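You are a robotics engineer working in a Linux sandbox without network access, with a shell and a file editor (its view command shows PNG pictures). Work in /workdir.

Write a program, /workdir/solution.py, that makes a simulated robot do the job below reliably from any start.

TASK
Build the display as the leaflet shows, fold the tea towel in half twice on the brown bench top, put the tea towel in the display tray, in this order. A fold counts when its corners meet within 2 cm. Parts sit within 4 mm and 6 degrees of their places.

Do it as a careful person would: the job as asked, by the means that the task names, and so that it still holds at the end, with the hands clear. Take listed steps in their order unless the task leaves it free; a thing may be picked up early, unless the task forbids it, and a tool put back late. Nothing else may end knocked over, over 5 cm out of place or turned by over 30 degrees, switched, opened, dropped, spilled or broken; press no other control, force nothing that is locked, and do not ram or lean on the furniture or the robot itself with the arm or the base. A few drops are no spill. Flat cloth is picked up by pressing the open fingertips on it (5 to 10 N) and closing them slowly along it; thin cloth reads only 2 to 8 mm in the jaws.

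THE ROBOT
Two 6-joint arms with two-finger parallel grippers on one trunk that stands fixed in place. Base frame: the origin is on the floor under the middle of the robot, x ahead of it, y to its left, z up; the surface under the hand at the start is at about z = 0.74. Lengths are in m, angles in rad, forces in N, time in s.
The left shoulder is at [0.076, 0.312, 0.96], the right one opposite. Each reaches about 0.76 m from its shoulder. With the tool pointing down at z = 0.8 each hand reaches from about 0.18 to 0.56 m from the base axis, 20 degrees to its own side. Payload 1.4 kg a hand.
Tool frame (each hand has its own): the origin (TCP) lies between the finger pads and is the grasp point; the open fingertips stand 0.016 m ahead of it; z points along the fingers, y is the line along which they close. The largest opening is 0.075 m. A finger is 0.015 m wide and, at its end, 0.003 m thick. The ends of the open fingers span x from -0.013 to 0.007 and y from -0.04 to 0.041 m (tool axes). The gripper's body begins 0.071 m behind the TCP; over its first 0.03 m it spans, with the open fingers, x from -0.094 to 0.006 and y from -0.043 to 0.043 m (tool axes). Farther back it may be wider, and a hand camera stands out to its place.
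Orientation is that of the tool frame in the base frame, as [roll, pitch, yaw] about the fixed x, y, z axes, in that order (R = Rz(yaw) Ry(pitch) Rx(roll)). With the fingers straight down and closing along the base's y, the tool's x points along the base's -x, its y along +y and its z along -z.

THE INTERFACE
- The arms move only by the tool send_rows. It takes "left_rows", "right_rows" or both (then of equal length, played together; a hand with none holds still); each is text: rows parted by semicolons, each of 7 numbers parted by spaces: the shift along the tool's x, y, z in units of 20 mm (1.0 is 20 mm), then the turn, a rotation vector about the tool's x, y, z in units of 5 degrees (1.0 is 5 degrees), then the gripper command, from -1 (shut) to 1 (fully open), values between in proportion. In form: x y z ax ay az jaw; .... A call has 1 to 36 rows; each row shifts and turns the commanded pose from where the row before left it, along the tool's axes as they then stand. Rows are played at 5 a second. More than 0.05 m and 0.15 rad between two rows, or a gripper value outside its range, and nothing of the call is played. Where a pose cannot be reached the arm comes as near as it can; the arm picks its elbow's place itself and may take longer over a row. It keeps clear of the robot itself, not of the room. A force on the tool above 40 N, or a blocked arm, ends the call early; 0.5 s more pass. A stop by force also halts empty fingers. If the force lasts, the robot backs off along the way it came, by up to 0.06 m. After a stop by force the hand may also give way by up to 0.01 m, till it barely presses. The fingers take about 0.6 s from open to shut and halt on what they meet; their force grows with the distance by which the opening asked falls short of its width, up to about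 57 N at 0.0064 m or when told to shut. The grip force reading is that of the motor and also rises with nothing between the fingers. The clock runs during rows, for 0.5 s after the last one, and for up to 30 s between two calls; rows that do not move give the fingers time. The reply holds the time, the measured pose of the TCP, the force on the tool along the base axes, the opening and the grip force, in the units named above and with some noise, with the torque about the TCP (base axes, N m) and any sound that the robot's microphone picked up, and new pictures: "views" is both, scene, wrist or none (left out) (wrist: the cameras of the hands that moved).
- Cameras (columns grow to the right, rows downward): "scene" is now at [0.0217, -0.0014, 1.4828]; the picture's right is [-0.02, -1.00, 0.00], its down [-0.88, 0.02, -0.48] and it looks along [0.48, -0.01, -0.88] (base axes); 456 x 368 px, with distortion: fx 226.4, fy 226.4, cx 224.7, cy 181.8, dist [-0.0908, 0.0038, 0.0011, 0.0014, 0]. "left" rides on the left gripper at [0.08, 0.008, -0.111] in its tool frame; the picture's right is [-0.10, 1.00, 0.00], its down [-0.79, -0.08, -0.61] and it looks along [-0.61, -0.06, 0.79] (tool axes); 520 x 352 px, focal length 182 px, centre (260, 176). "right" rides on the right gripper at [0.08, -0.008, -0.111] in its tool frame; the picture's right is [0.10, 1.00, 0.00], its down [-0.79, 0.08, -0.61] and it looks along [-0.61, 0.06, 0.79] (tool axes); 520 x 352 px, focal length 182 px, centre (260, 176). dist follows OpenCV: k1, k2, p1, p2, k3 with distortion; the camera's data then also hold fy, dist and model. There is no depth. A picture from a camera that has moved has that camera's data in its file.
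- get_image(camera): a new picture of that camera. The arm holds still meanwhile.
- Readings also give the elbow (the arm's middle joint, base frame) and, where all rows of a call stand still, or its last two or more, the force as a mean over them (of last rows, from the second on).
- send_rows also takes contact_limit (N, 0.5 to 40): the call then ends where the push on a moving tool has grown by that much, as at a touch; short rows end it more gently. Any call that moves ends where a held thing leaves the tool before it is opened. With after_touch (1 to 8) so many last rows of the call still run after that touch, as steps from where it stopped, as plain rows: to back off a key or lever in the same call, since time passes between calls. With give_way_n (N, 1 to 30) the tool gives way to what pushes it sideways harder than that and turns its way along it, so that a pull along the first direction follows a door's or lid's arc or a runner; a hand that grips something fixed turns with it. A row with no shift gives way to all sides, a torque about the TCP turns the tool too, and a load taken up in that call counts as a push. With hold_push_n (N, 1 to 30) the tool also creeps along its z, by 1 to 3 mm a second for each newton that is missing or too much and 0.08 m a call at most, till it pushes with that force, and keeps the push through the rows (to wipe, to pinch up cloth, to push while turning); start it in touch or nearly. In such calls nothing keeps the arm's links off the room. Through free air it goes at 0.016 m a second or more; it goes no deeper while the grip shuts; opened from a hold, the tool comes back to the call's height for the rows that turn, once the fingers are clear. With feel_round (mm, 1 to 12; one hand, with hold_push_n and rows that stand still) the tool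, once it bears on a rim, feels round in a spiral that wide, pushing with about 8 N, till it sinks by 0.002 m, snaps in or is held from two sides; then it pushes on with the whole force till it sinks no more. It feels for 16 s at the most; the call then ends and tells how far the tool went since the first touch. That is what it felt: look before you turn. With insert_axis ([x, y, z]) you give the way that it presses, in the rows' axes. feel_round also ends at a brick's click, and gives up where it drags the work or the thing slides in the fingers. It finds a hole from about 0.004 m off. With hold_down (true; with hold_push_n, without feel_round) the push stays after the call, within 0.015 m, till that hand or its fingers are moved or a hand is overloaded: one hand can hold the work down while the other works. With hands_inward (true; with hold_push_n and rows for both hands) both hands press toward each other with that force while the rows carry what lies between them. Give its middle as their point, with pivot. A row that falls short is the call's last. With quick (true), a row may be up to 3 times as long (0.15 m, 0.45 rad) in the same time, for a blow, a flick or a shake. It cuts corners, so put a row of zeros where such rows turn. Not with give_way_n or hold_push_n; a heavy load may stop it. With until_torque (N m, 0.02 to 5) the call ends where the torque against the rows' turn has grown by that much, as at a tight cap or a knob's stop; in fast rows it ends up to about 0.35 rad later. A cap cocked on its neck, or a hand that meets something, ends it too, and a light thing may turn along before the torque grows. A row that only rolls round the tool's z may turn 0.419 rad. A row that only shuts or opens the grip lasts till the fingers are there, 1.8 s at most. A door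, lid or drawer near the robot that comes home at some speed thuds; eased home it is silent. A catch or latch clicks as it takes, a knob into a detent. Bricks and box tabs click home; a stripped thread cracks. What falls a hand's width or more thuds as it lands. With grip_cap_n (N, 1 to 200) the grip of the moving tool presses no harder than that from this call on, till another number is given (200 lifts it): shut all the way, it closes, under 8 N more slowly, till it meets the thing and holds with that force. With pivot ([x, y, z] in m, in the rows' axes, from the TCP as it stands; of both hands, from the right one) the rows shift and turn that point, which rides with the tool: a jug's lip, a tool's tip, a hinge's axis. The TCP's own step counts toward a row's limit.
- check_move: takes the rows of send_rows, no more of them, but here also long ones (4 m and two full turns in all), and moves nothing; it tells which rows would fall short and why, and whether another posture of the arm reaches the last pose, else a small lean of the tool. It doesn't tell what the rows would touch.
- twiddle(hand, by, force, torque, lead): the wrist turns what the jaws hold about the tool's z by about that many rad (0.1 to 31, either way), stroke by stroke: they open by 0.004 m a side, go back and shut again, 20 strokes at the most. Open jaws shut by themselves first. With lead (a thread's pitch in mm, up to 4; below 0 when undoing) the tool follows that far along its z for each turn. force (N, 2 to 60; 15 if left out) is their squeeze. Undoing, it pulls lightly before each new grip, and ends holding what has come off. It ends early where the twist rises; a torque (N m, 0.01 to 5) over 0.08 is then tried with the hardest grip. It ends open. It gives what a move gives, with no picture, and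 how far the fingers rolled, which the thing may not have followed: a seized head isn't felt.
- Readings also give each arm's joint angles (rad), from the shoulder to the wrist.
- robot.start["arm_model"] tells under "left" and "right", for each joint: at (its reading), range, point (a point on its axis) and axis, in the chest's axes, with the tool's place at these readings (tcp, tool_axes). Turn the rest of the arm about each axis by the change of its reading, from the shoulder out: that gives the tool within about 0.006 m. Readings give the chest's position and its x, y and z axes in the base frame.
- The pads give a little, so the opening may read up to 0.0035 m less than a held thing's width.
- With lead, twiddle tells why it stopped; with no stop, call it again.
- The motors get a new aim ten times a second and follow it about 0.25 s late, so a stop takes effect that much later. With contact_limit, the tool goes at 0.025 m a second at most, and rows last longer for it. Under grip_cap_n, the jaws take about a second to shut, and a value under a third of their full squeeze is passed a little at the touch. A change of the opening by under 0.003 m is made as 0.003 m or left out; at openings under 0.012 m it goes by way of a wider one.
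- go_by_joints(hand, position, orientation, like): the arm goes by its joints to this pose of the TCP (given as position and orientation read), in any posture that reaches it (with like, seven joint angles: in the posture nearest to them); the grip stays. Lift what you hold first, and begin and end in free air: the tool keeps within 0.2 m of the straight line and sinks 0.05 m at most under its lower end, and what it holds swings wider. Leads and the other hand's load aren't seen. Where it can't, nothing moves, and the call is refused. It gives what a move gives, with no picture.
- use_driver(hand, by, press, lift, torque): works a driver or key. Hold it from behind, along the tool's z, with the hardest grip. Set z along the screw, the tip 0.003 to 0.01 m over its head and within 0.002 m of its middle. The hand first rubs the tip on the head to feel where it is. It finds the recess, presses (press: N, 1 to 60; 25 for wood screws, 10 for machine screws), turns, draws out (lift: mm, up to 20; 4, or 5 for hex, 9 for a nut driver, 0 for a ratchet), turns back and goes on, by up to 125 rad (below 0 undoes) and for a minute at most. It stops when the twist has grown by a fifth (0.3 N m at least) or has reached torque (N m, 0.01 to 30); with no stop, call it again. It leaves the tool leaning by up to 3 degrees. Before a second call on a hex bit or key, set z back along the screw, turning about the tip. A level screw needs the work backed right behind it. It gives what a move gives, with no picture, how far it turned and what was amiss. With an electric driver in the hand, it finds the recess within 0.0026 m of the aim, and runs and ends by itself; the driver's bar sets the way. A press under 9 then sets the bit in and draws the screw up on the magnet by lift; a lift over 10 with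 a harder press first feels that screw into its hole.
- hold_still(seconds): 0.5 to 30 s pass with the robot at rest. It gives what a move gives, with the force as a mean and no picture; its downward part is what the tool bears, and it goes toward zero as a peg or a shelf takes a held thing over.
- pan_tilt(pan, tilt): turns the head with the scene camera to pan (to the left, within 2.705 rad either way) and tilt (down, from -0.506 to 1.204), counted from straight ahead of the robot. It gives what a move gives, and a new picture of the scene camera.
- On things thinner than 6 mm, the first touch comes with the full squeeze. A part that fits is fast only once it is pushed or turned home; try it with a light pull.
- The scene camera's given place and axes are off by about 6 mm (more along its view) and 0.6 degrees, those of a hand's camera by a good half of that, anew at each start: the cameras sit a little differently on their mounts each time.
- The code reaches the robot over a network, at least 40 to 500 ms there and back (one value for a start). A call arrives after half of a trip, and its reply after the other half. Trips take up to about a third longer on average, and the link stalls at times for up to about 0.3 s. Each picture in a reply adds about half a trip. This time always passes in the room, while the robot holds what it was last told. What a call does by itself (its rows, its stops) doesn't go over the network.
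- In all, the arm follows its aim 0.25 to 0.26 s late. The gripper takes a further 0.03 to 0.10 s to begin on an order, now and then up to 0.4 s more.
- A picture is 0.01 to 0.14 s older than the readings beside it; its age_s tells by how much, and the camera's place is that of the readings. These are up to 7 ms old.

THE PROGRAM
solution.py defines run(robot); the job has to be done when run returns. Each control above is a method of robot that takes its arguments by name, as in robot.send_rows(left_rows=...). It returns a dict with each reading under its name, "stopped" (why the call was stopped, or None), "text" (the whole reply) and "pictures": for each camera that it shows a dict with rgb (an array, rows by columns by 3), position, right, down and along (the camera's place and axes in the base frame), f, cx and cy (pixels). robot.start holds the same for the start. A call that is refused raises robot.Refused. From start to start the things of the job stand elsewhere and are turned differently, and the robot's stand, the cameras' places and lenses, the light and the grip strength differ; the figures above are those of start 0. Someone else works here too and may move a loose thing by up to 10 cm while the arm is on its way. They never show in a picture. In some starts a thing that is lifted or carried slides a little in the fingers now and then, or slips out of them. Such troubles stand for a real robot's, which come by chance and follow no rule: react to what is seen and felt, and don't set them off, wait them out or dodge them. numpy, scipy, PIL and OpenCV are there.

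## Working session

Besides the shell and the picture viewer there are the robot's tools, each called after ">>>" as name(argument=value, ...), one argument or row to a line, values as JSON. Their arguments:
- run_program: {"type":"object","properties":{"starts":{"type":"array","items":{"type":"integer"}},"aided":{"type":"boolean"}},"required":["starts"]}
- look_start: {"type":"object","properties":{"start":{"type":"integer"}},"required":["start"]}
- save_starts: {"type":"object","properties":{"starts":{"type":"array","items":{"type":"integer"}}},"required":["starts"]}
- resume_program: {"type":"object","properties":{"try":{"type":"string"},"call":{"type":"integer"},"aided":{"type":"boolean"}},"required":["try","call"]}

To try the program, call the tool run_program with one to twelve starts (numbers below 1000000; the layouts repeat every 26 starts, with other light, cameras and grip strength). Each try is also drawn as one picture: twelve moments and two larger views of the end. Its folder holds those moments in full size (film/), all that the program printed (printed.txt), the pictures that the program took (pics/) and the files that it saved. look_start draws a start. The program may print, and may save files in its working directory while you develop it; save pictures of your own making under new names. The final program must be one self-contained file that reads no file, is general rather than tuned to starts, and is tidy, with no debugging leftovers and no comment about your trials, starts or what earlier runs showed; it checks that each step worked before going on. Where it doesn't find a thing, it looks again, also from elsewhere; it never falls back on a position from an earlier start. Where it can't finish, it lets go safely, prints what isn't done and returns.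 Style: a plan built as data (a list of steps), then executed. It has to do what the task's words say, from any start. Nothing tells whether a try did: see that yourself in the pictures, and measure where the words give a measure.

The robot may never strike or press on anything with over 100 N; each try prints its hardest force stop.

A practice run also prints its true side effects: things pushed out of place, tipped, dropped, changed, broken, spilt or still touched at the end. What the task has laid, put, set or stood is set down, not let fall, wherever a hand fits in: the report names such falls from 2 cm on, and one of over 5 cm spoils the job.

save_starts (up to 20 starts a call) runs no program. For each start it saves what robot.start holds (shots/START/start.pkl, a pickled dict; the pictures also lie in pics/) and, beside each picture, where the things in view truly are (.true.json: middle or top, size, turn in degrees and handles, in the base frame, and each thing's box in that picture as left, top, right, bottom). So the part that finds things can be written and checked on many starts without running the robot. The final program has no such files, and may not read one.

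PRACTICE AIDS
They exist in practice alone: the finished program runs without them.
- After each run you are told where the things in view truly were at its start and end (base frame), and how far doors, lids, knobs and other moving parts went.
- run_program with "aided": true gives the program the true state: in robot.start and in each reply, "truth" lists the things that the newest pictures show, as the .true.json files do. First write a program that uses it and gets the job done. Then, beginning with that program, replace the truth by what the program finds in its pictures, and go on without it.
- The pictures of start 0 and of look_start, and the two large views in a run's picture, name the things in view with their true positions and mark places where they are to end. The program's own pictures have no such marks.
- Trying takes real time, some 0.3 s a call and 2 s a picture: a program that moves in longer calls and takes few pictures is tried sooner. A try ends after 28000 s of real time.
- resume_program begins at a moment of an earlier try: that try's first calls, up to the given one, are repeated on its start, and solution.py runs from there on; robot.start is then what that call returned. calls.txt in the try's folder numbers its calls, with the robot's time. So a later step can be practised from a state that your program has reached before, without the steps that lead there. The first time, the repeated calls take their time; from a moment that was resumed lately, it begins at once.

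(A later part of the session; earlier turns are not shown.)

View /workdir/v/a.png

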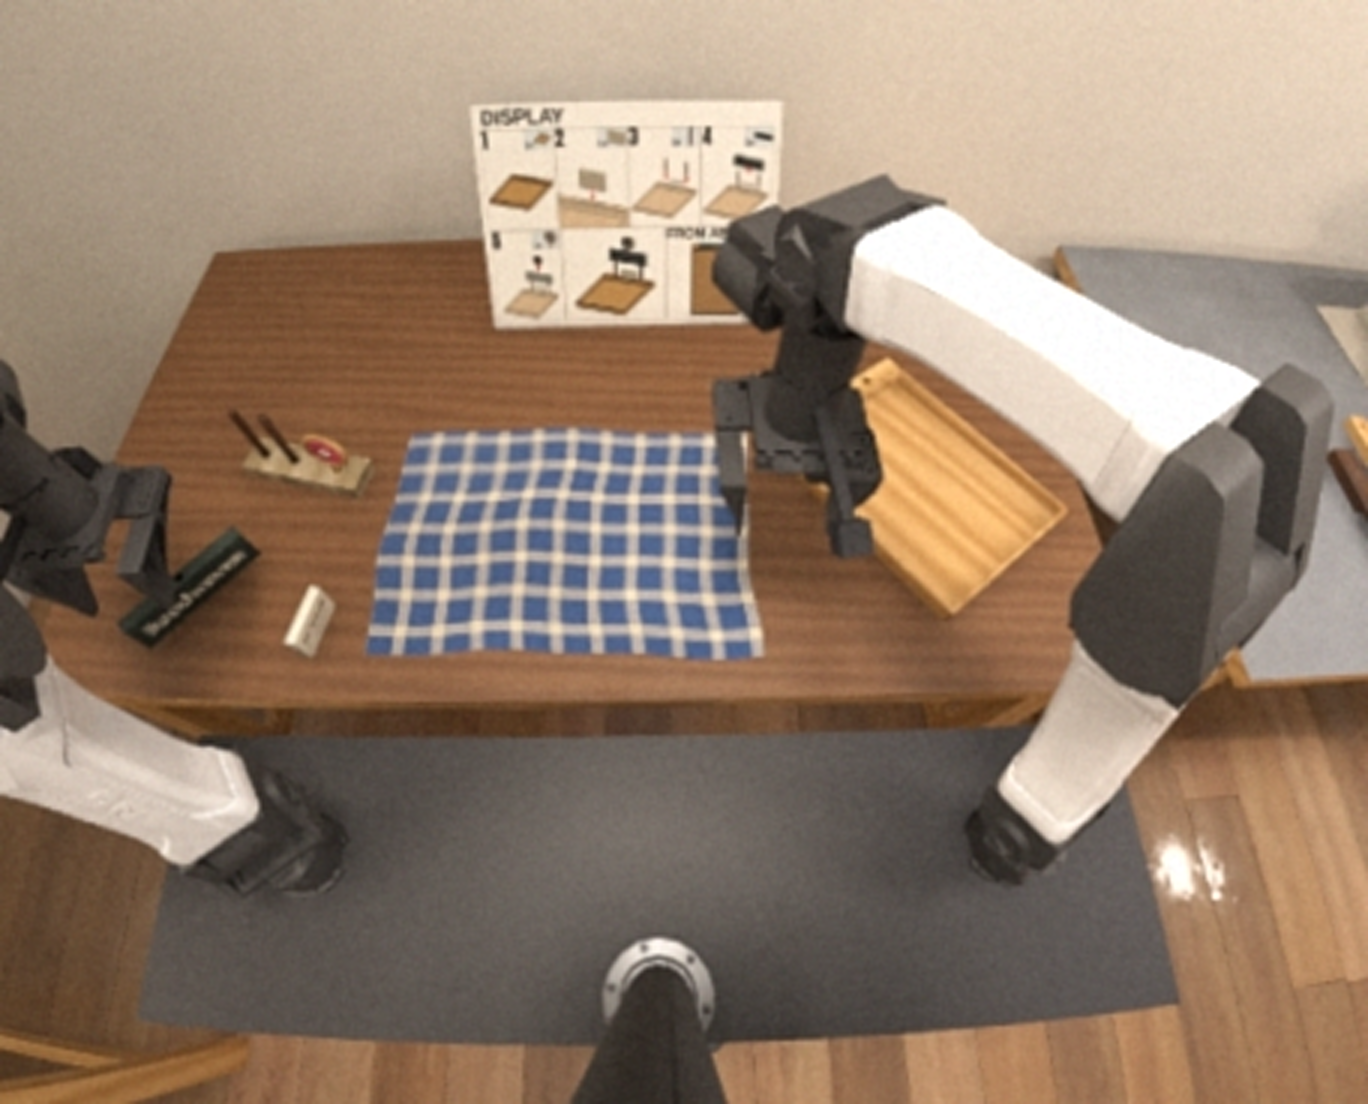

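View /workdir/v/m0.png

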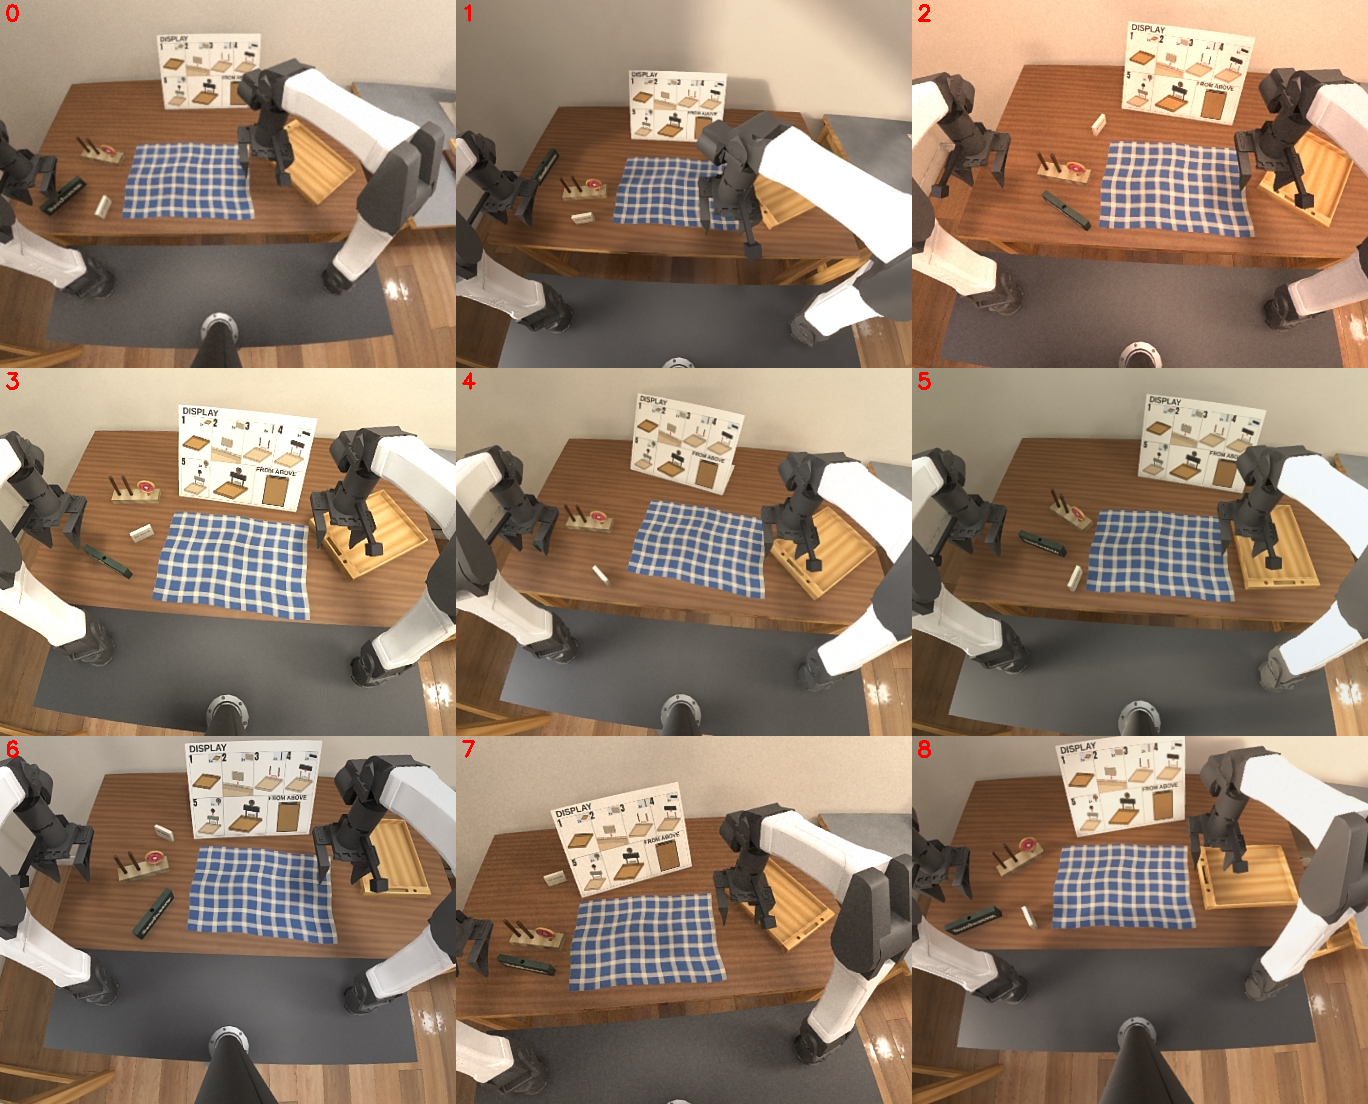

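View /workdir/v/m1.png

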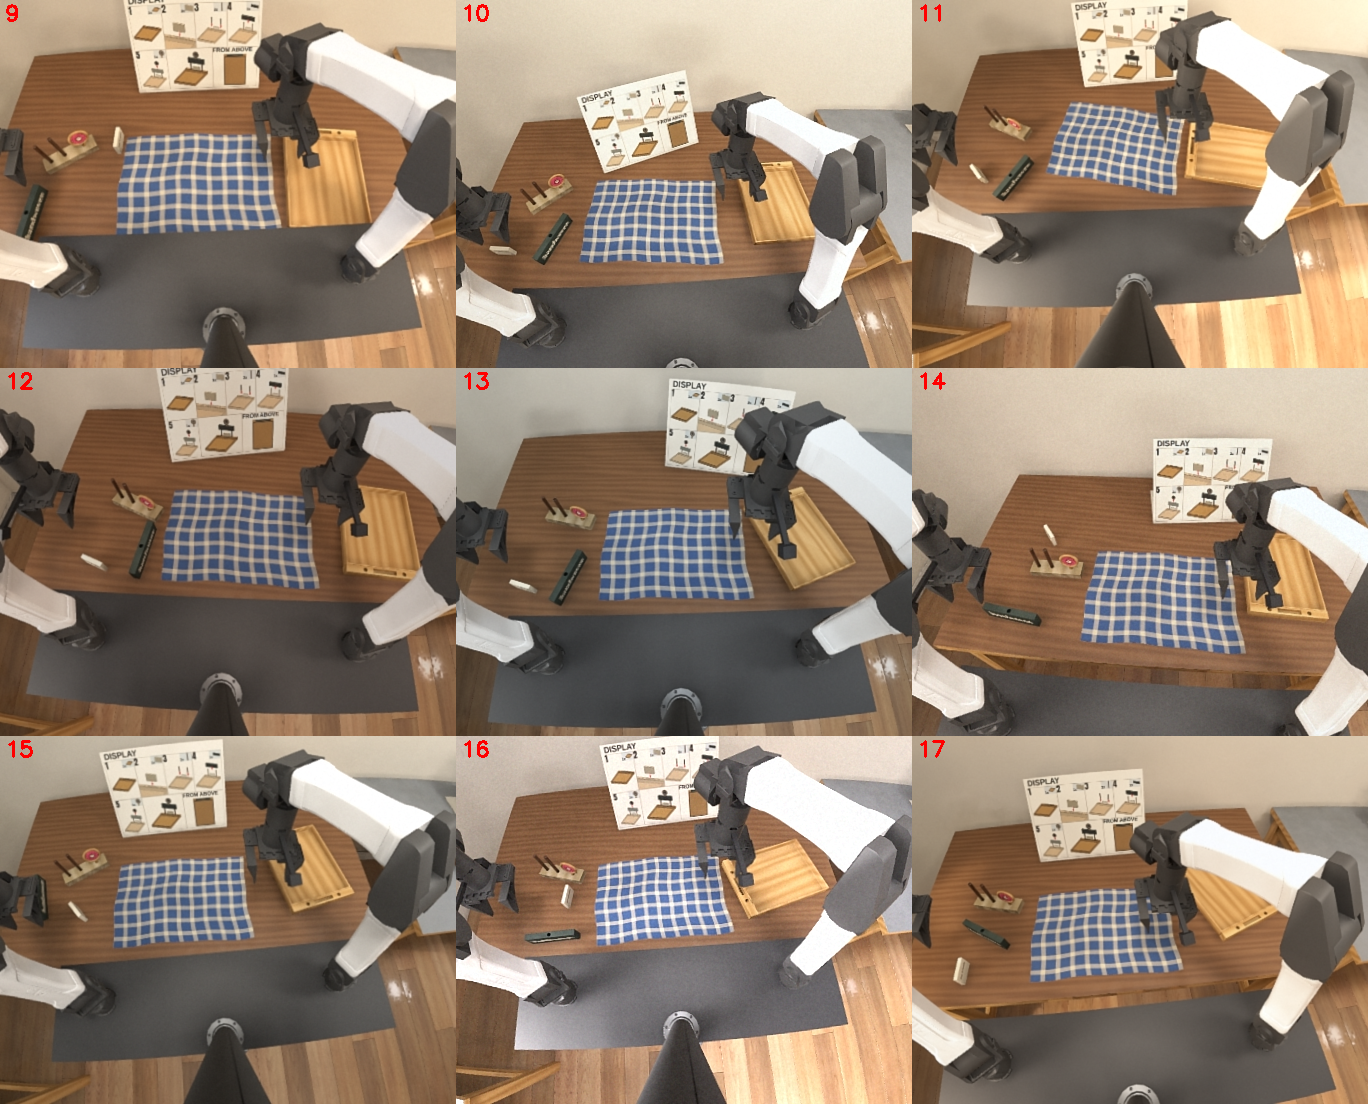

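View /workdir/v/m2.png

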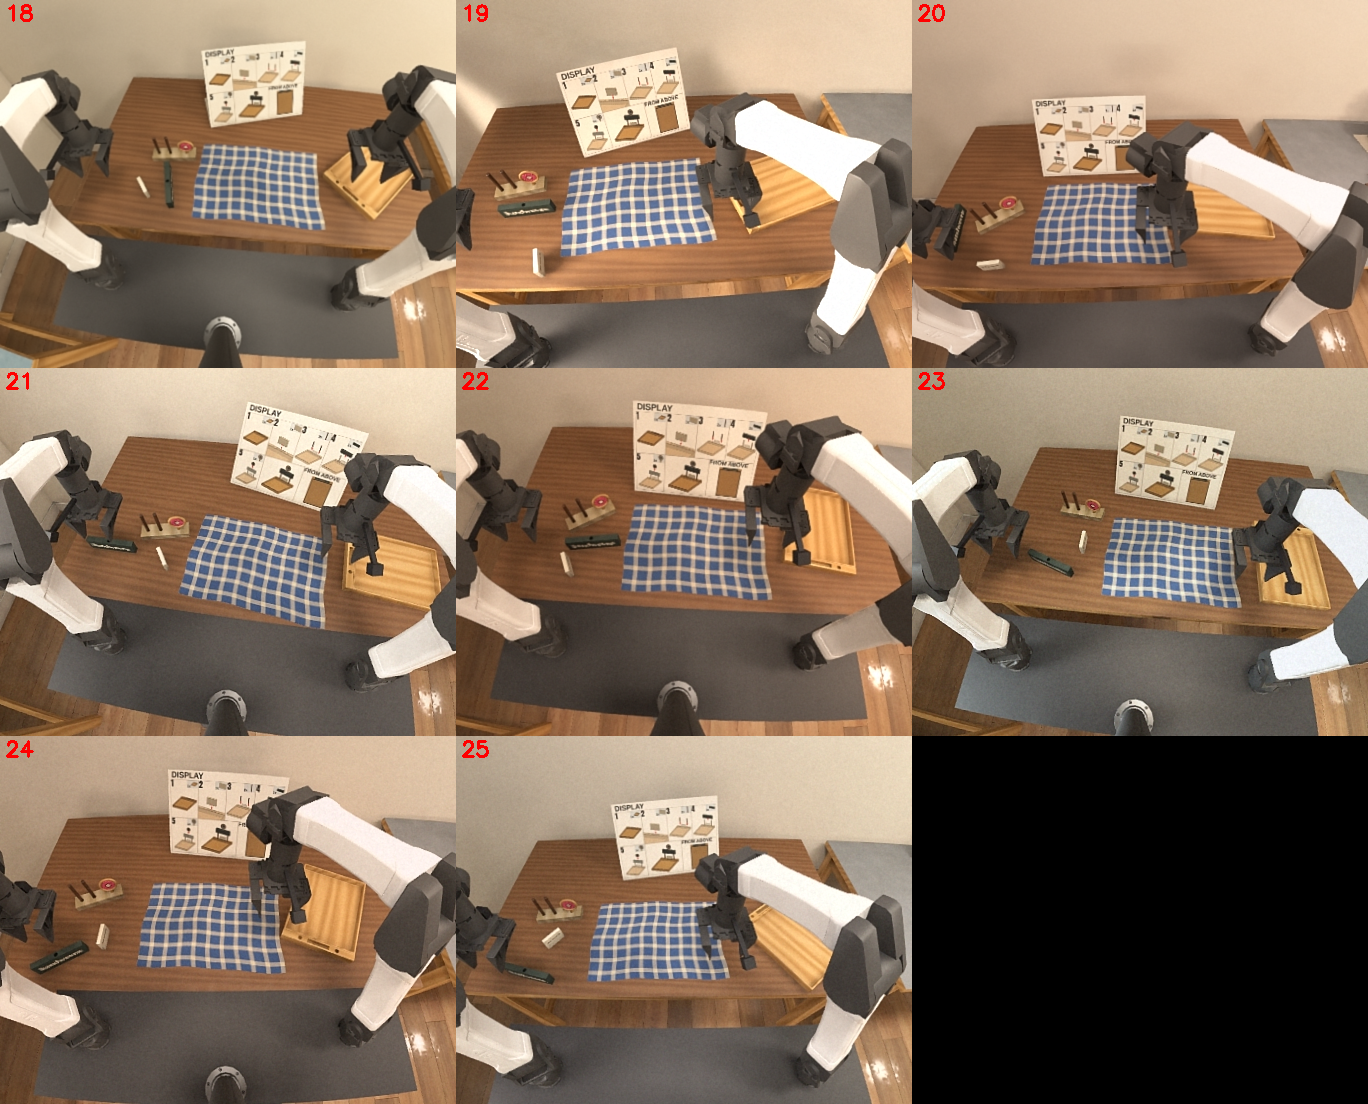

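```bash
cd /workdir; cat > kin0.py <<'E'
import pickle,numpy as np
from scipy.spatial.transform import Rotation as Rot
np.set_printoptions(precision=4,suppress=True,linewidth=150)
for s in [0,1,7]:
  d=pickle.load(open(f'shots/{s}/start.pkl','rb'))
  for h in ['left','right']:
    m=d['arm_model'][h]
    P=np.array(m['point']);A=np.array(m['axis']);at=np.array(m['at'])
    tcp=np.array(m['tcp']);Rt=np.array(m['tool_axes']).T
    q=np.array([0,0,0,np.pi/2,0,np.pi/2,0])
    for i in range(7):
        if i==2: continue
        R=Rot.from_rotvec(A[i]/np.linalg.norm(A[i])*(q[i]-at[i])).as_matrix()
        p=P[i].copy()
        P[i+1:]=(P[i+1:]-p)@R.T+p; A[i+1:]=A[i+1:]@R.T; tcp=R@(tcp-p)+p; Rt=R@Rt
    print(s,h);print(np.hstack([P,A]));print(tcp,Rt.ravel())
    R=Rot.from_euler('xyz',d[h+'_orientation']).as_matrix()
    c=d['pictures'][h]
    print('cam',R.T@(c['position']-np.array(d[h+'_position'])),R.T@c['right'],R.T@c['down'],R.T@c['along'],c['f'])
for s in range(26):
  d=pickle.load(open(f'shots/{s}/start.pkl','rb'))
  c=d['pictures']['scene']
  print(s,d['head pan, tilt'],c['position'],c['f'],c['cx'],c['cy'],c['dist'],d['pictures']['left']['f'],d['pictures']['right']['f'])
E
python3 kin0.py
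```

```text
0 left
[[ 0.06    0.3    -0.0409  0.      0.     -1.    ]
 [ 0.0799  0.3     0.      0.      1.      0.    ]
 [ 0.0799  0.3     0.      0.      0.      0.    ]
 [ 0.08    0.3     0.264   0.      1.     -0.    ]
 [ 0.325   0.2999  0.324   0.      1.      0.    ]
 [ 0.3989  0.3     0.3635  0.      0.0001  1.    ]
 [ 0.4343  0.3     0.324  -1.      0.      0.0001]]
[0.5653 0.2999 0.28  ] [-0.      0.      1.     -0.0001  1.     -0.     -1.     -0.0001 -0.0001]
cam [ 0.08    0.0076 -0.1114] [-0.0982  0.9952 -0.0002] [-0.7872 -0.0777 -0.6118] [-0.6088 -0.0599  0.7911] 182.1
0 right
[[ 0.06   -0.3    -0.0409  0.      0.      1.    ]
 [ 0.08   -0.3    -0.      0.0001  1.      0.    ]
 [ 0.08   -0.3    -0.      0.      0.      0.    ]
 [ 0.08   -0.3     0.264   0.0001  1.      0.    ]
 [ 0.325  -0.3     0.324   0.0001  1.      0.    ]
 [ 0.399  -0.3     0.3635 -0.      0.     -1.    ]
 [ 0.4343 -0.3     0.3241  1.     -0.0001 -0.    ]]
[ 0.5653 -0.3001  0.28  ] [-0.      0.0001  1.     -0.      1.     -0.0001 -1.     -0.0001 -0.    ]
cam [ 0.0805 -0.0071 -0.1108] [ 0.0976  0.9953 -0.0003] [-0.7871  0.077  -0.612 ] [-0.6092  0.0599  0.7909] 182.1
1 left
[[ 0.06    0.3    -0.0409  0.      0.     -1.    ]
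 [ 0.08    0.3     0.      0.      1.      0.    ]
 [ 0.08    0.3     0.      0.      0.      0.    ]
 [ 0.08    0.3     0.264   0.      1.      0.    ]
 [ 0.325   0.3     0.3241  0.      1.      0.    ]
 [ 0.3991  0.3     0.3636 -0.0001 -0.      0.9999]
 [ 0.4343  0.3     0.3241 -1.0001 -0.     -0.0001]]
[0.5654 0.3    0.2801] [ 0.0001  0.0001  1.0001  0.0001  1.      0.     -1.      0.0001  0.0001]
cam [ 0.081   0.0078 -0.1111] [-0.0972  0.9952  0.0004] [-0.7866 -0.0765 -0.6127] [-0.6098 -0.0599  0.7903] 182.1
1 right
[[ 0.06   -0.3    -0.0409  0.      0.      1.    ]
 [ 0.08   -0.3     0.      0.      0.9999  0.    ]
 [ 0.08   -0.3     0.      0.      0.      0.    ]
 [ 0.08   -0.2999  0.264   0.      0.9999  0.    ]
 [ 0.325  -0.3     0.324   0.      0.9999  0.    ]
 [ 0.3991 -0.3001  0.3635 -0.0002  0.     -1.    ]
 [ 0.4343 -0.3001  0.324   1.     -0.     -0.0002]]
[ 0.5653 -0.3     0.2799] [-0.0001  0.0001  1.     -0.      1.     -0.     -1.      0.     -0.0002]
cam [ 0.08   -0.009  -0.1108] [0.0968 0.9953 0.0012] [-0.7882  0.0775 -0.6106] [-0.6078  0.0581  0.792 ] 182.1
7 left
[[ 0.06    0.3    -0.0409  0.      0.     -1.    ]
 [ 0.08    0.3     0.      0.      1.      0.    ]
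 [ 0.08    0.3     0.      0.      0.      0.    ]
 [ 0.08    0.3     0.264   0.      1.     -0.    ]
 [ 0.325   0.3     0.324   0.      1.     -0.    ]
 [ 0.3991  0.2999  0.3635  0.0002 -0.      1.0001]
 [ 0.4344  0.3     0.324  -1.     -0.      0.0001]]
[0.5654 0.3    0.28  ] [-0.0001  0.      1.      0.0002  1.      0.     -1.      0.0001 -0.0001]
cam [ 0.0809  0.0078 -0.1112] [-0.0982  0.9952  0.0001] [-0.787  -0.0775 -0.6121] [-0.6091 -0.0603  0.7908] 182.1
7 right
[[ 0.06   -0.3    -0.0409  0.      0.      1.    ]
 [ 0.08   -0.3    -0.     -0.0001  1.      0.    ]
 [ 0.08   -0.3    -0.      0.      0.      0.    ]
 [ 0.08   -0.3     0.264  -0.0001  1.      0.    ]
 [ 0.325  -0.3     0.3241 -0.0001  1.      0.    ]
 [ 0.3991 -0.3     0.3635  0.0001  0.     -1.    ]
 [ 0.4343 -0.2999  0.324   1.     -0.      0.0001]]
[ 0.5653 -0.3     0.2801] [ 0.0001  0.      1.     -0.      1.     -0.     -1.     -0.      0.0001]
cam [ 0.0799 -0.0085 -0.1108] [0.0952 0.9954 0.0003] [-0.7877  0.0754 -0.6113] [-0.6086  0.0579  0.7914] 182.1
0 [-0.021, 1.073] [ 0.0217 -0.0014  1.4828] 226.4 224.7 181.8 [-0.0908  0.0038  0.0011  0.0014  0.    ] 182.1 182.1
1 [0.026, 0.946] [0.0303 0.0019 1.4919] 224.8 224.7 181.8 [-0.0908  0.0038  0.0011  0.0014  0.    ] 182.1 182.1
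2 [0.065, 1.054] [0.023  0.0045 1.4841] 266.7 224.7 181.8 [-0.0908  0.0038  0.0011  0.0014  0.    ] 182.1 182.1
3 [0.079, 1.082] [0.0209 0.0052 1.4821] 261.6 224.7 181.8 [-0.0908  0.0038  0.0011  0.0014  0.    ] 182.1 182.1
4 [0.101, 1.052] [0.0228 0.007  1.4841] 243.9 224.7 181.8 [-0.0908  0.0038  0.0011  0.0014  0.    ] 182.1 182.1
5 [0.061, 1.052] [0.0231 0.0042 1.4842] 255.2 224.7 181.8 [-0.0908  0.0038  0.0011  0.0014  0.    ] 182.1 182.1
6 [0.03, 1.178] [0.0137 0.0018 1.476 ] 252.7 224.7 181.8 [-0.0908  0.0038  0.0011  0.0014  0.    ] 182.1 182.1
7 [-0.098, 0.998] [ 0.0266 -0.0072  1.488 ] 267.3 224.7 181.8 [-0.0908  0.0038  0.0011  0.0014  0.    ] 182.1 182.1
8 [-0.016, 1.201] [ 0.012  -0.0009  1.4748] 242.5 224.7 181.8 [-0.0908  0.0038  0.0011  0.0014  0.    ] 182.1 182.1
9 [-0.044, 1.157] [ 0.0155 -0.0026  1.4773] 269.6 224.7 181.8 [-0.0908  0.0038  0.0011  0.0014  0.    ] 182.1 182.1
10 [-0.063, 0.948] [ 0.03   -0.0048  1.4917] 239.3 224.7 181.8 [-0.0908  0.0038  0.0011  0.0014  0.    ] 182.1 182.1
11 [-0.049, 1.201] [ 0.0119 -0.0029  1.4747] 229.2 224.7 181.8 [-0.0908  0.0038  0.0011  0.0014  0.    ] 182.1 182.1
12 [0.042, 1.159] [0.0152 0.0026 1.4772] 262.3 224.7 181.8 [-0.0908  0.0038  0.0011  0.0014  0.    ] 182.1 182.1
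13 [-0.033, 1.094] [ 0.0206 -0.0022  1.4804] 262.0 224.7 181.8 [-0.0908  0.0038  0.0011  0.0014  0.    ] 182.1 182.1
14 [0.073, 0.918] [0.0319 0.0057 1.494 ] 273.6 224.7 181.8 [-0.0908  0.0038  0.0011  0.0014  0.    ] 182.1 182.1
15 [-0.099, 1.201] [ 0.0117 -0.0058  1.4748] 236.7 224.7 181.8 [-0.0908  0.0038  0.0011  0.0014  0.    ] 182.1 182.1
16 [-0.091, 1.201] [ 0.0118 -0.0053  1.4747] 228.5 224.7 181.8 [-0.0908  0.0038  0.0011  0.0014  0.    ] 182.1 182.1
17 [-0.103, 1.026] [ 0.0246 -0.0073  1.4859] 260.1 224.7 181.8 [-0.0908  0.0038  0.0011  0.0014  0.    ] 182.1 182.1
18 [0.084, 1.063] [0.0223 0.0058 1.4835] 225.1 224.7 181.8 [-0.0908  0.0038  0.0011  0.0014  0.    ] 182.1 182.1
19 [-0.061, 0.963] [ 0.0291 -0.0046  1.4906] 271.9 224.7 181.8 [-0.0908  0.0038  0.0011  0.0014  0.    ] 182.1 182.1
20 [-0.038, 0.902] [ 0.0329 -0.003   1.4952] 242.1 224.7 181.8 [-0.0908  0.0038  0.0011  0.0014  0.    ] 182.1 182.1
21 [0.143, 1.075] [0.021  0.0096 1.4826] 245.0 224.7 181.8 [-0.0908  0.0038  0.0011  0.0014  0.    ] 182.1 182.1
22 [0.058, 1.108] [0.0191 0.0037 1.4804] 254.4 224.7 181.8 [-0.0908  0.0038  0.0011  0.0014  0.    ] 182.1 182.1
23 [0.073, 1.049] [0.0247 0.0052 1.4819] 241.1 224.7 181.8 [-0.0908  0.0038  0.0011  0.0014  0.    ] 182.1 182.1
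24 [-0.005, 1.061] [ 0.0225 -0.0004  1.4835] 247.9 224.7 181.8 [-0.0908  0.0038  0.0011  0.0014  0.    ] 182.1 182.1
25 [-0.007, 0.942] [ 0.0307 -0.0006  1.4922] 248.5 224.7 181.8 [-0.0908  0.0038  0.0011  0.0014  0.    ] 182.1 182.1
```

```bash
mkdir -p /workdir/src /workdir/exp; cd /workdir; cat > src/a_kin.py <<'E'
import time

import cv2
import numpy as np
from scipy.spatial.transform import Rotation

UP = np.array([0.0, 0.0, 1.0])
SIDE = {"left": -1.0, "right": 1.0}
Q_LOW = np.array([-2.583, -1.535, 0.035, -1.535, 0.035, -2.059])
Q_HIGH = np.array([3.019, 2.059, 3.054, 1.535, 3.106, 2.059])
TOOL_AT_ZERO = np.array([[0.0, 0, 1], [0, 1, 0], [-1, 0, 0]])
WRIST_TO_TCP = np.array([0.044, 0.0, 0.1663])
UPPER, FORE, FORE_BEND, WRIST = 0.264, 0.25224, 0.24017, 0.074


def unit(v):
    v = np.asarray(v, float)
    return v / np.linalg.norm(v)


def rot(v):
    return cv2.Rodrigues(np.asarray(v, float))[0]


def rotvec(R):
    return Rotation.from_matrix(R).as_rotvec()


def rx(a):
    c, s = np.cos(a), np.sin(a)
    return np.array([[1, 0, 0], [0, c, -s], [0, s, c]])


def ry(a):
    c, s = np.cos(a), np.sin(a)
    return np.array([[c, 0, s], [0, 1, 0], [-s, 0, c]])


def rz(a):
    c, s = np.cos(a), np.sin(a)
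    return np.array([[c, -s, 0], [s, c, 0], [0, 0, 1]])


def pose(p=(0, 0, 0), R=None):
    T = np.eye(4)
    T[:3, 3] = p
    if R is not None:
        T[:3, :3] = R
    return T


def inv(T):
    return pose(-T[:3, :3].T @ T[:3, 3], T[:3, :3].T)


def apply(T, pts):
    return np.asarray(pts, float) @ T[:3, :3].T + T[:3, 3]


def shifted(T, d):
    return pose(T[:3, 3] + d, T[:3, :3])


def wrap(a):
    return (a + np.pi) % (2 * np.pi) - np.pi


def tool_axes(heading, tilt=0.0):
    """Fingers down, the camera looking along `heading`; `tilt` swings the fingers that way."""
    return rz(heading) @ ry(np.pi / 2 - tilt) @ TOOL_AT_ZERO


def arm_base(side):
    return np.array([0.06, -0.3 * SIDE[side], 0.96])


def links(side, q):
    """Shoulder, elbow, wrist joint, wrist centre and the tool's pose for six joint angles."""
    s = SIDE[side]
    A = rz(s * q[0])
    shoulder = arm_base(side) + A[:, 0] * 0.02
    elbow = shoulder + A @ np.array([np.sin(q[1]), 0, np.cos(q[1])]) * UPPER
    a = q[1] + q[2] - FORE_BEND
    joint = elbow + A @ np.array([np.sin(a), 0, np.cos(a)]) * FORE
    B = A @ ry(q[1] + q[2] + q[3] - np.pi / 2)
    centre = joint + B[:, 0] * WRIST
    R = B @ rz(-s * (q[4] - np.pi / 2)) @ rx(s * q[5]) @ TOOL_AT_ZERO
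    return shoulder, elbow, joint, centre, pose(centre + R @ WRIST_TO_TCP, R)


def fk(side, q):
    return links(side, q)[4]


def ik(side, T):
    """Elbow-up joint angles for a tool pose, or None where the arm is too short."""
    s = SIDE[side]
    R = T[:3, :3]
    w = T[:3, 3] - R @ WRIST_TO_TCP - arm_base(side)
    azimuth = np.arctan2(w[1], w[0])
    M = rz(-azimuth) @ R @ TOOL_AT_ZERO.T
    pitch = np.arctan2(-M[2, 0], M[0, 0])
    yaw = np.arcsin(np.clip(M[1, 0], -1, 1))
    roll = np.arctan2(-M[1, 2], M[1, 1])
    r = np.hypot(w[0], w[1]) - 0.02 - WRIST * np.cos(pitch)
    z = w[2] + WRIST * np.sin(pitch)
    c = (r * r + z * z - UPPER ** 2 - FORE ** 2) / (2 * UPPER * FORE)
    if abs(c) > 1:
        return None
    bend = np.arccos(c)
    q1 = np.arctan2(r, z) - np.arctan2(FORE * np.sin(bend), UPPER + FORE * np.cos(bend))
    q2 = bend + FORE_BEND
    return np.array([s * azimuth, q1, q2, pitch + np.pi / 2 - q1 - q2, np.pi / 2 - s * yaw, s * roll])


def margin(side, T):
    """How far (rad) the arm stays from its joint limits and from full stretch at this pose."""
    q = ik(side, T)
    if q is None:
        return -1.0
    return min((q - Q_LOW).min(), (Q_HIGH - q).min(), 0.5 * (q[2] - FORE_BEND - 0.15))
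E
cat > exp/dev.py <<'E'

import pickle
np.set_printoptions(precision=4, suppress=True, linewidth=170)
LOG=[]
def rd(r,h): return pose(r[h+'_position'],Rotation.from_euler('xyz',r[h+'_orientation']).as_matrix())
def q6(r,h): return np.delete(np.array(r[h+'_joint angles']),2)
def goj(robot,h,T):
    q=ik(h,T)
    kw={} if q is None else dict(like=np.insert(q,2,0).tolist())
    r=robot.go_by_joints(hand=h,position=T[:3,3].tolist(),orientation=Rotation.from_matrix(T[:3,:3]).as_euler('xyz').tolist(),**kw)
    M=rd(r,h)
    print('goj',h,T[:3,3],'err',(M[:3,3]-T[:3,3])*1000,np.degrees(rotvec(M[:3,:3]@T[:3,:3].T)),r['stopped'],r['time_s'],'dq',None if q is None else np.degrees(q6(r,h)-q))
    return r
def snap(robot,c,tag=''):
    r=robot.get_image(camera=c); r['tag']=tag; LOG.append(r); return r
def dump(): pickle.dump(LOG,open('log.pkl','wb'))
def cam_pose_for(h,eye,target,heading_up=UP):
    # tool pose that puts the camera at eye looking to target, picture 'down' towards heading_up
    s=1 if h=='right' else -1
    C=pose([0.0803,-0.0078*s,-0.111],np.array([[0.0975*s,0.9952,0],[-0.787,0.077*s,-0.612],[-0.609,0.06*s,0.791]]).T)
    a=unit(np.array(target)-eye); d=unit(heading_up-a*(a@heading_up)); r=np.cross(d,a)
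    T=pose(eye,np.array([r,d,a]).T)@inv(C)
    T[:3,:3]=Rotation.from_matrix(T[:3,:3]).as_matrix()
    return T
E
cat > exp/e1.py <<'E'
def run(robot):
    s=robot.start
    print([ (t['name'],t.get('centre')) for t in s['truth']] if isinstance(s['truth'],list) else s['truth'])
    try:
        r=goj(robot,'right',cam_pose_for('right',np.array([0.45,-0.03,1.03]),[0.66,0.0,0.97]))
        print(r['text']); print(r.keys())
        r=snap(robot,'right'); print(r['text']); print(r.keys())
        for y in [-0.12,0.0]:
          for z in [1.0,0.9]:
            r=goj(robot,'right',cam_pose_for('right',np.array([0.46+(z-0.9)*0.3,y,z+0.05]),[0.66+(z-0.9)*0.3,y+0.02,z+0.0])); snap(robot,'right')
        goj(robot,'right',pose([0.35,-0.35,0.95],tool_axes(0))); snap(robot,'right')
        goj(robot,'right',pose([0.44,-0.30,0.84],tool_axes(0.4))); snap(robot,'right')
        goj(robot,'right',pose([0.44,-0.30,0.80],tool_axes(0.4))); snap(robot,'right')
        for y in [0.12]:
          for z in [1.0,0.9]:
            r=goj(robot,'left',cam_pose_for('left',np.array([0.46+(z-0.9)*0.3,y,z+0.05]),[0.66+(z-0.9)*0.3,y-0.02,z+0.0])); snap(robot,'left')
        goj(robot,'left',pose([0.45,0.35,0.95],tool_axes(0))); snap(robot,'left')
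        goj(robot,'left',pose([0.58,0.37,0.89],tool_axes(0,0.5))); snap(robot,'left')
        goj(robot,'left',pose([0.46,0.33,0.84],tool_axes(0.5,0.0))); snap(robot,'left')
        goj(robot,'left',pose([0.35,0.40,0.84],tool_axes(-0.4,0.0))); snap(robot,'left')
        snap(robot,'scene')
    finally: dump()
E
cat src/a_kin.py exp/dev.py exp/e1.py > solution.py
python3 - <<'E'
exec(open('/workdir/solution.py').read())
d=pickle.load(open('/workdir/shots/3/start.pkl','rb'))
for h in SIDE:
    print(q6(d,h),ik(h,rd(d,h)),fk(h,q6(d,h))[:3,3]-rd(d,h)[:3,3])
for y in [-0.12,0.0]:
  for z in [1.0,0.9]:
    T=cam_pose_for('right',np.array([0.46+(z-0.9)*0.3,y,z+0.05]),[0.66+(z-0.9)*0.3,y+0.02,z+0.0]); print(T[:3,3],ik('right',T))
E
```

```text
[-0.468  0.12   1.803  1.236  1.581 -0.459] [-0.4673  0.1194  1.8032  1.2353  1.5806 -0.4586] [-0.0002  0.0002 -0.0001]
[0.243 0.178 1.716 1.244 1.564 0.237] [0.2425 0.1775 1.7159 1.2442 1.5629 0.2369] [ 0.     -0.     -0.0002]
[ 0.6215 -0.1069  1.0129] None
[ 0.5915 -0.1069  0.9129] [0.3741 0.7602 1.1376 0.5938 1.7397 0.3152]
[0.6215 0.0131 1.0129] None
[0.5915 0.0131 0.9129] None
```

>>> run_program(
  starts=[3],
  aided=true,
)

```text
start 3: the program crashed; ended at 0 s after 1 calls; force stops 0; side effects: none; picture: runs/004_start3/film.png
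truly, at the start (base frame, m): display tray middle [0.502, -0.433, 0.754], turned 29.0 degrees; sign post middle [0.595, 0.437, 0.799], turned -177.0 degrees; sign post middle [0.598, 0.393, 0.799], turned -177.0 degrees; dark green sign middle [0.327, 0.401, 0.765], turned -114.0 degrees; cream label block middle [0.436, 0.314, 0.763], turned -56.0 degrees; little woven hoop middle [0.602, 0.328, 0.788], turned -87.0 degrees; tea towel middle [0.375, 0.009, 0.741], its own corners [[0.199, -0.216, 0.741], [0.515, -0.234, 0.745], [0.544, 0.226, 0.741], [0.227, 0.244, 0.741]], 100% lying open; brown bench top top [0.58, 0.0, 0.74], turned -90.0 degrees; display tray top [0.508, -0.443, 0.745], turned 29.0 degrees; post block middle [0.599, 0.378, 0.751], turned -87.0 degrees; display leaflet middle [0.688, 0.004, 0.873], turned -96.0 degrees
truly, at the end (base frame, m): display tray middle [0.502, -0.433, 0.754], turned 29.0 degrees; sign post middle [0.595, 0.437, 0.799], turned -177.0 degrees; sign post middle [0.598, 0.393, 0.799], turned -177.0 degrees; dark green sign middle [0.327, 0.401, 0.765], turned -114.0 degrees; cream label block middle [0.436, 0.314, 0.763], turned -56.0 degrees; little woven hoop middle [0.602, 0.328, 0.788], turned -87.0 degrees; tea towel middle [0.375, 0.009, 0.741], its own corners [[0.199, -0.216, 0.741], [0.515, -0.234, 0.745], [0.544, 0.226, 0.741], [0.227, 0.244, 0.741]], 100% lying open; brown bench top top [0.58, 0.0, 0.74], turned -90.0 degrees; display tray top [0.508, -0.443, 0.745], turned 29.0 degrees; post block middle [0.599, 0.378, 0.751], turned -87.0 degrees; display leaflet middle [0.688, 0.004, 0.873], turned -96.0 degrees
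[('display tray', [0.502, -0.433, 0.754]), ('sign post', [0.595, 0.437, 0.799]), ('sign post', [0.598, 0.393, 0.799]), ('dark green sign', [0.327, 0.401, 0.765]), ('cream label block', [0.436, 0.314, 0.763]), ('little woven hoop', [0.602, 0.328, 0.788]), ('tea towel', [0.375, 0.009, 0.741]), ('brown bench top', None), ('display tray', None), ('post block', [0.599, 0.378, 0.751]), ('display leaflet', [0.688, 0.004, 0.873])]
Traceback (most recent call last):
  File "solution.py", line 150, in run
    r=goj(robot,'right',cam_pose_for('right',np.array([0.45,-0.03,1.03]),[0.66,0.0,0.97]))
  File "solution.py", line 131, in goj
    r=robot.go_by_joints(hand=h,position=T[:3,3].tolist(),orientation=Rotation.from_matrix(T[:3,:3]).as_euler('xyz').tolist(),**kw)
Refused: it found no way there; nothing moved
```

```bash
cd /workdir; cat >> exp/dev.py <<'E'
def tryj(robot,h,T):
    if margin(h,T)<0: print('unreach',T[:3,3]); return None
    try: return goj(robot,h,T)
    except robot.Refused as e: print('refused',T[:3,3],e)
E
cat > exp/e1.py <<'E'
P=[('right',pose([0.55,-0.10,0.98],tool_axes(0.1,0.7))),('right',pose([0.56,-0.10,0.88],tool_axes(0.2,0.7))),('right',pose([0.55,-0.02,0.96],tool_axes(0.1,0.8))),
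('right',pose([0.35,-0.35,0.95],tool_axes(0))),('right',pose([0.44,-0.30,0.84],tool_axes(0.4))),('right',pose([0.44,-0.30,0.80],tool_axes(0.4))),('right',pose([0.35,-0.35,0.95],tool_axes(0))),
('left',pose([0.57,0.12,0.98],tool_axes(-0.1,0.7))),('left',pose([0.58,0.12,0.88],tool_axes(-0.1,0.7))),('left',pose([0.45,0.35,0.95],tool_axes(0))),('left',pose([0.58,0.37,0.89],tool_axes(0,0.5))),('left',pose([0.56,0.33,0.84],tool_axes(0,0.4))),('left',pose([0.44,0.31,0.83],tool_axes(0.5,0.0))),('left',pose([0.33,0.40,0.84],tool_axes(-0.4,0.0))),('left',pose([0.33,0.40,0.84],tool_axes(1.3,0.0)))]
def run(robot):
    try:
        for i,(h,T) in enumerate(P):
            r=tryj(robot,h,T)
            if i==0: print(r['text']); print(r.keys())
            r=snap(robot,h)
            if i==0: print(r['text']); print(r.keys())
        snap(robot,'scene')
    finally: dump()
E
cat src/a_kin.py exp/dev.py exp/e1.py > solution.py
python3 - <<'E'
exec(open('/workdir/solution.py').read())
for h,T in P: print(h,T[:3,3],margin(h,T))
E
```

```text
right [ 0.55 -0.1   0.98] 0.4078929006905026
right [ 0.56 -0.1   0.88] 0.5429960406155676
right [ 0.55 -0.02  0.96] 0.3890184951134053
right [ 0.35 -0.35  0.95] 0.30414927608543496
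right [ 0.44 -0.3   0.84] 0.550566252283211
right [ 0.44 -0.3   0.8 ] 0.5819916591957364
right [ 0.35 -0.35  0.95] 0.30414927608543496
left [0.57 0.12 0.98] 0.37139526744546786
left [0.58 0.12 0.88] 0.4997437859326042
left [0.45 0.35 0.95] 0.10545920115710739
left [0.58 0.37 0.89] 0.40297961892739337
left [0.56 0.33 0.84] 0.4603906646741494
left [0.44 0.31 0.83] 0.5631448403099019
left [0.33 0.4  0.84] 0.7441476864219847
left [0.33 0.4  0.84] 0.7513869654399252
```

>>> run_program(
  starts=[3],
  aided=true,
)

```text
start 3: the program ran to its end; ended at 18 s after 31 calls; force stops 0; side effects: none; picture: runs/005_start3/film.png
truly, at the start (base frame, m): display tray middle [0.502, -0.433, 0.754], turned 29.0 degrees; sign post middle [0.595, 0.437, 0.799], turned -177.0 degrees; sign post middle [0.598, 0.393, 0.799], turned -177.0 degrees; dark green sign middle [0.327, 0.401, 0.765], turned -114.0 degrees; cream label block middle [0.436, 0.314, 0.763], turned -56.0 degrees; little woven hoop middle [0.602, 0.328, 0.788], turned -87.0 degrees; tea towel middle [0.375, 0.009, 0.741], its own corners [[0.199, -0.216, 0.741], [0.515, -0.234, 0.745], [0.544, 0.226, 0.741], [0.227, 0.244, 0.741]], 100% lying open; brown bench top top [0.58, 0.0, 0.74], turned -90.0 degrees; display tray top [0.508, -0.443, 0.745], turned 29.0 degrees; post block middle [0.599, 0.378, 0.751], turned -87.0 degrees; display leaflet middle [0.688, 0.004, 0.873], turned -96.0 degrees
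truly, at the end (base frame, m): display tray middle [0.502, -0.433, 0.754], turned 29.0 degrees; sign post middle [0.595, 0.437, 0.799], turned -177.0 degrees; sign post middle [0.598, 0.393, 0.799], turned -177.0 degrees; dark green sign middle [0.327, 0.401, 0.765], turned -114.0 degrees; cream label block middle [0.436, 0.314, 0.763], turned -56.0 degrees; little woven hoop middle [0.602, 0.328, 0.788], turned -87.0 degrees; tea towel middle [0.375, 0.009, 0.741], its own corners [[0.199, -0.216, 0.741], [0.515, -0.234, 0.745], [0.544, 0.226, 0.741], [0.227, 0.244, 0.741]], 100% lying open; brown bench top top [0.58, 0.0, 0.74], turned -90.0 degrees; post block middle [0.599, 0.378, 0.751], turned -87.0 degrees
0.0001], [0.0, 0.0001, 1.0]]
head pan, tilt: [0.079, 1.082]
dict_keys(['stopped', 'text', 'time_s', 'left_position', 'left_orientation', 'left_contact_force', 'left_ft_torque', 'left_gripper_width', 'left_finger_force', 'left_joint angles', 'left_elbow', 'right_position', 'right_orientation', 'right_contact_force', 'right_ft_torque', 'right_gripper_width', 'right_finger_force', 'right_joint angles', 'right_elbow', 'chest position', 'chest axes', 'head pan, tilt', 'truth', 'pictures'])
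taken
dict_keys(['stopped', 'text', 'taken', 'truth', 'pictures', 'tag'])
goj right [ 0.56 -0.1   0.88] err [-13.1  -5.1  -4.5] [-1.6938  3.3455 -1.4558] None 2.2 dq [ 0.3556 -0.0174 -0.5822  4.588   1.3333  1.3946]
goj right [ 0.55 -0.02  0.96] err [ 2.2 15.9 11.6] [ 2.4405 -2.3212  3.6286] None 3.2 dq [ 0.5937 -0.9589  0.6757 -3.5602 -2.5562 -1.7568]
goj right [ 0.35 -0.35  0.95] err [12.2 -8.  -1.3] [-2.9454 -2.1133 -2.5519] None 4.6 dq [-0.0804  0.77   -0.9271 -2.226   2.7046  2.4406]
goj right [ 0.44 -0.3   0.84] err [-15.6  -0.2  -1.7] [-0.5103  2.5749 -1.8103] None 5.8 dq [ 0.0732 -0.5811  1.9307  1.3666  0.4127  1.9067]
goj right [ 0.44 -0.3   0.8 ] err [-0.2  0.1 10.6] [-0.3839  0.0885 -0.6529] None 6.7 dq [ 0.0732 -0.9556 -0.9255  1.9617  0.2981  0.7034]
goj right [ 0.35 -0.35  0.95] err [15.9 -4.2  6.6] [-0.9362 -4.2563  1.8865] None 7.9 dq [ 0.0342 -0.6624 -1.2135 -2.3979  0.1836 -1.7993]
goj left [0.57 0.12 0.98] err [-14.8  -7.6   0.5] [ 0.8426  1.6155 -4.4682] None 9.3 dq [ 0.9526 -1.6174  1.7784  1.1804 -2.0341 -2.9579]
goj left [0.58 0.12 0.88] err [-14.8   1.1  -3.9] [ 1.4105  3.3549 -0.9488] None 10.3 dq [ 0.4754 -0.3378 -0.095   4.0688 -0.2675 -0.4913]
goj left [0.45 0.35 0.95] err [17.5 14.7 -7.3] [ 2.6178 -4.3991  3.2233] None 11.6 dq [-1.0484 -0.1335  1.4483 -5.9325  2.1889  1.9883]
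goj left [0.58 0.37 0.89] err [-15.7  -4.    6.2] [0.0626 3.5527 0.648 ] None 12.8 dq [ 0.4094 -0.8657 -0.9241  5.226   0.9512  0.7209]
goj left [0.56 0.33 0.84] err [-0.4  0.8 11.8] [-0.3515 -0.3975 -1.3282] None 13.7 dq [-0.288  -1.1351 -0.6275  1.4014 -1.1051 -1.3743]
goj left [0.44 0.31 0.83] err [  5.7  -0.8 -13. ] [-0.6489 -0.5753 -4.8378] None 14.8 dq [ 0.352   2.2155 -0.7139 -2.0512 -0.6759 -4.5181]
goj left [0.33 0.4  0.84] err [-5.8 -6.8 -1.7] [-0.6714  2.2612  5.5462] None 16.1 dq [ 0.2165  1.3252 -1.0239  2.0138 -0.2175  5.7742]
goj left [0.33 0.4  0.84] err [-3.8 -0.8 -3.4] [-0.5277  0.9417 -6.5026] None 17.5 dq [ 0.3971  1.3202 -0.6887  0.4232  0.0117 -5.9628]
```

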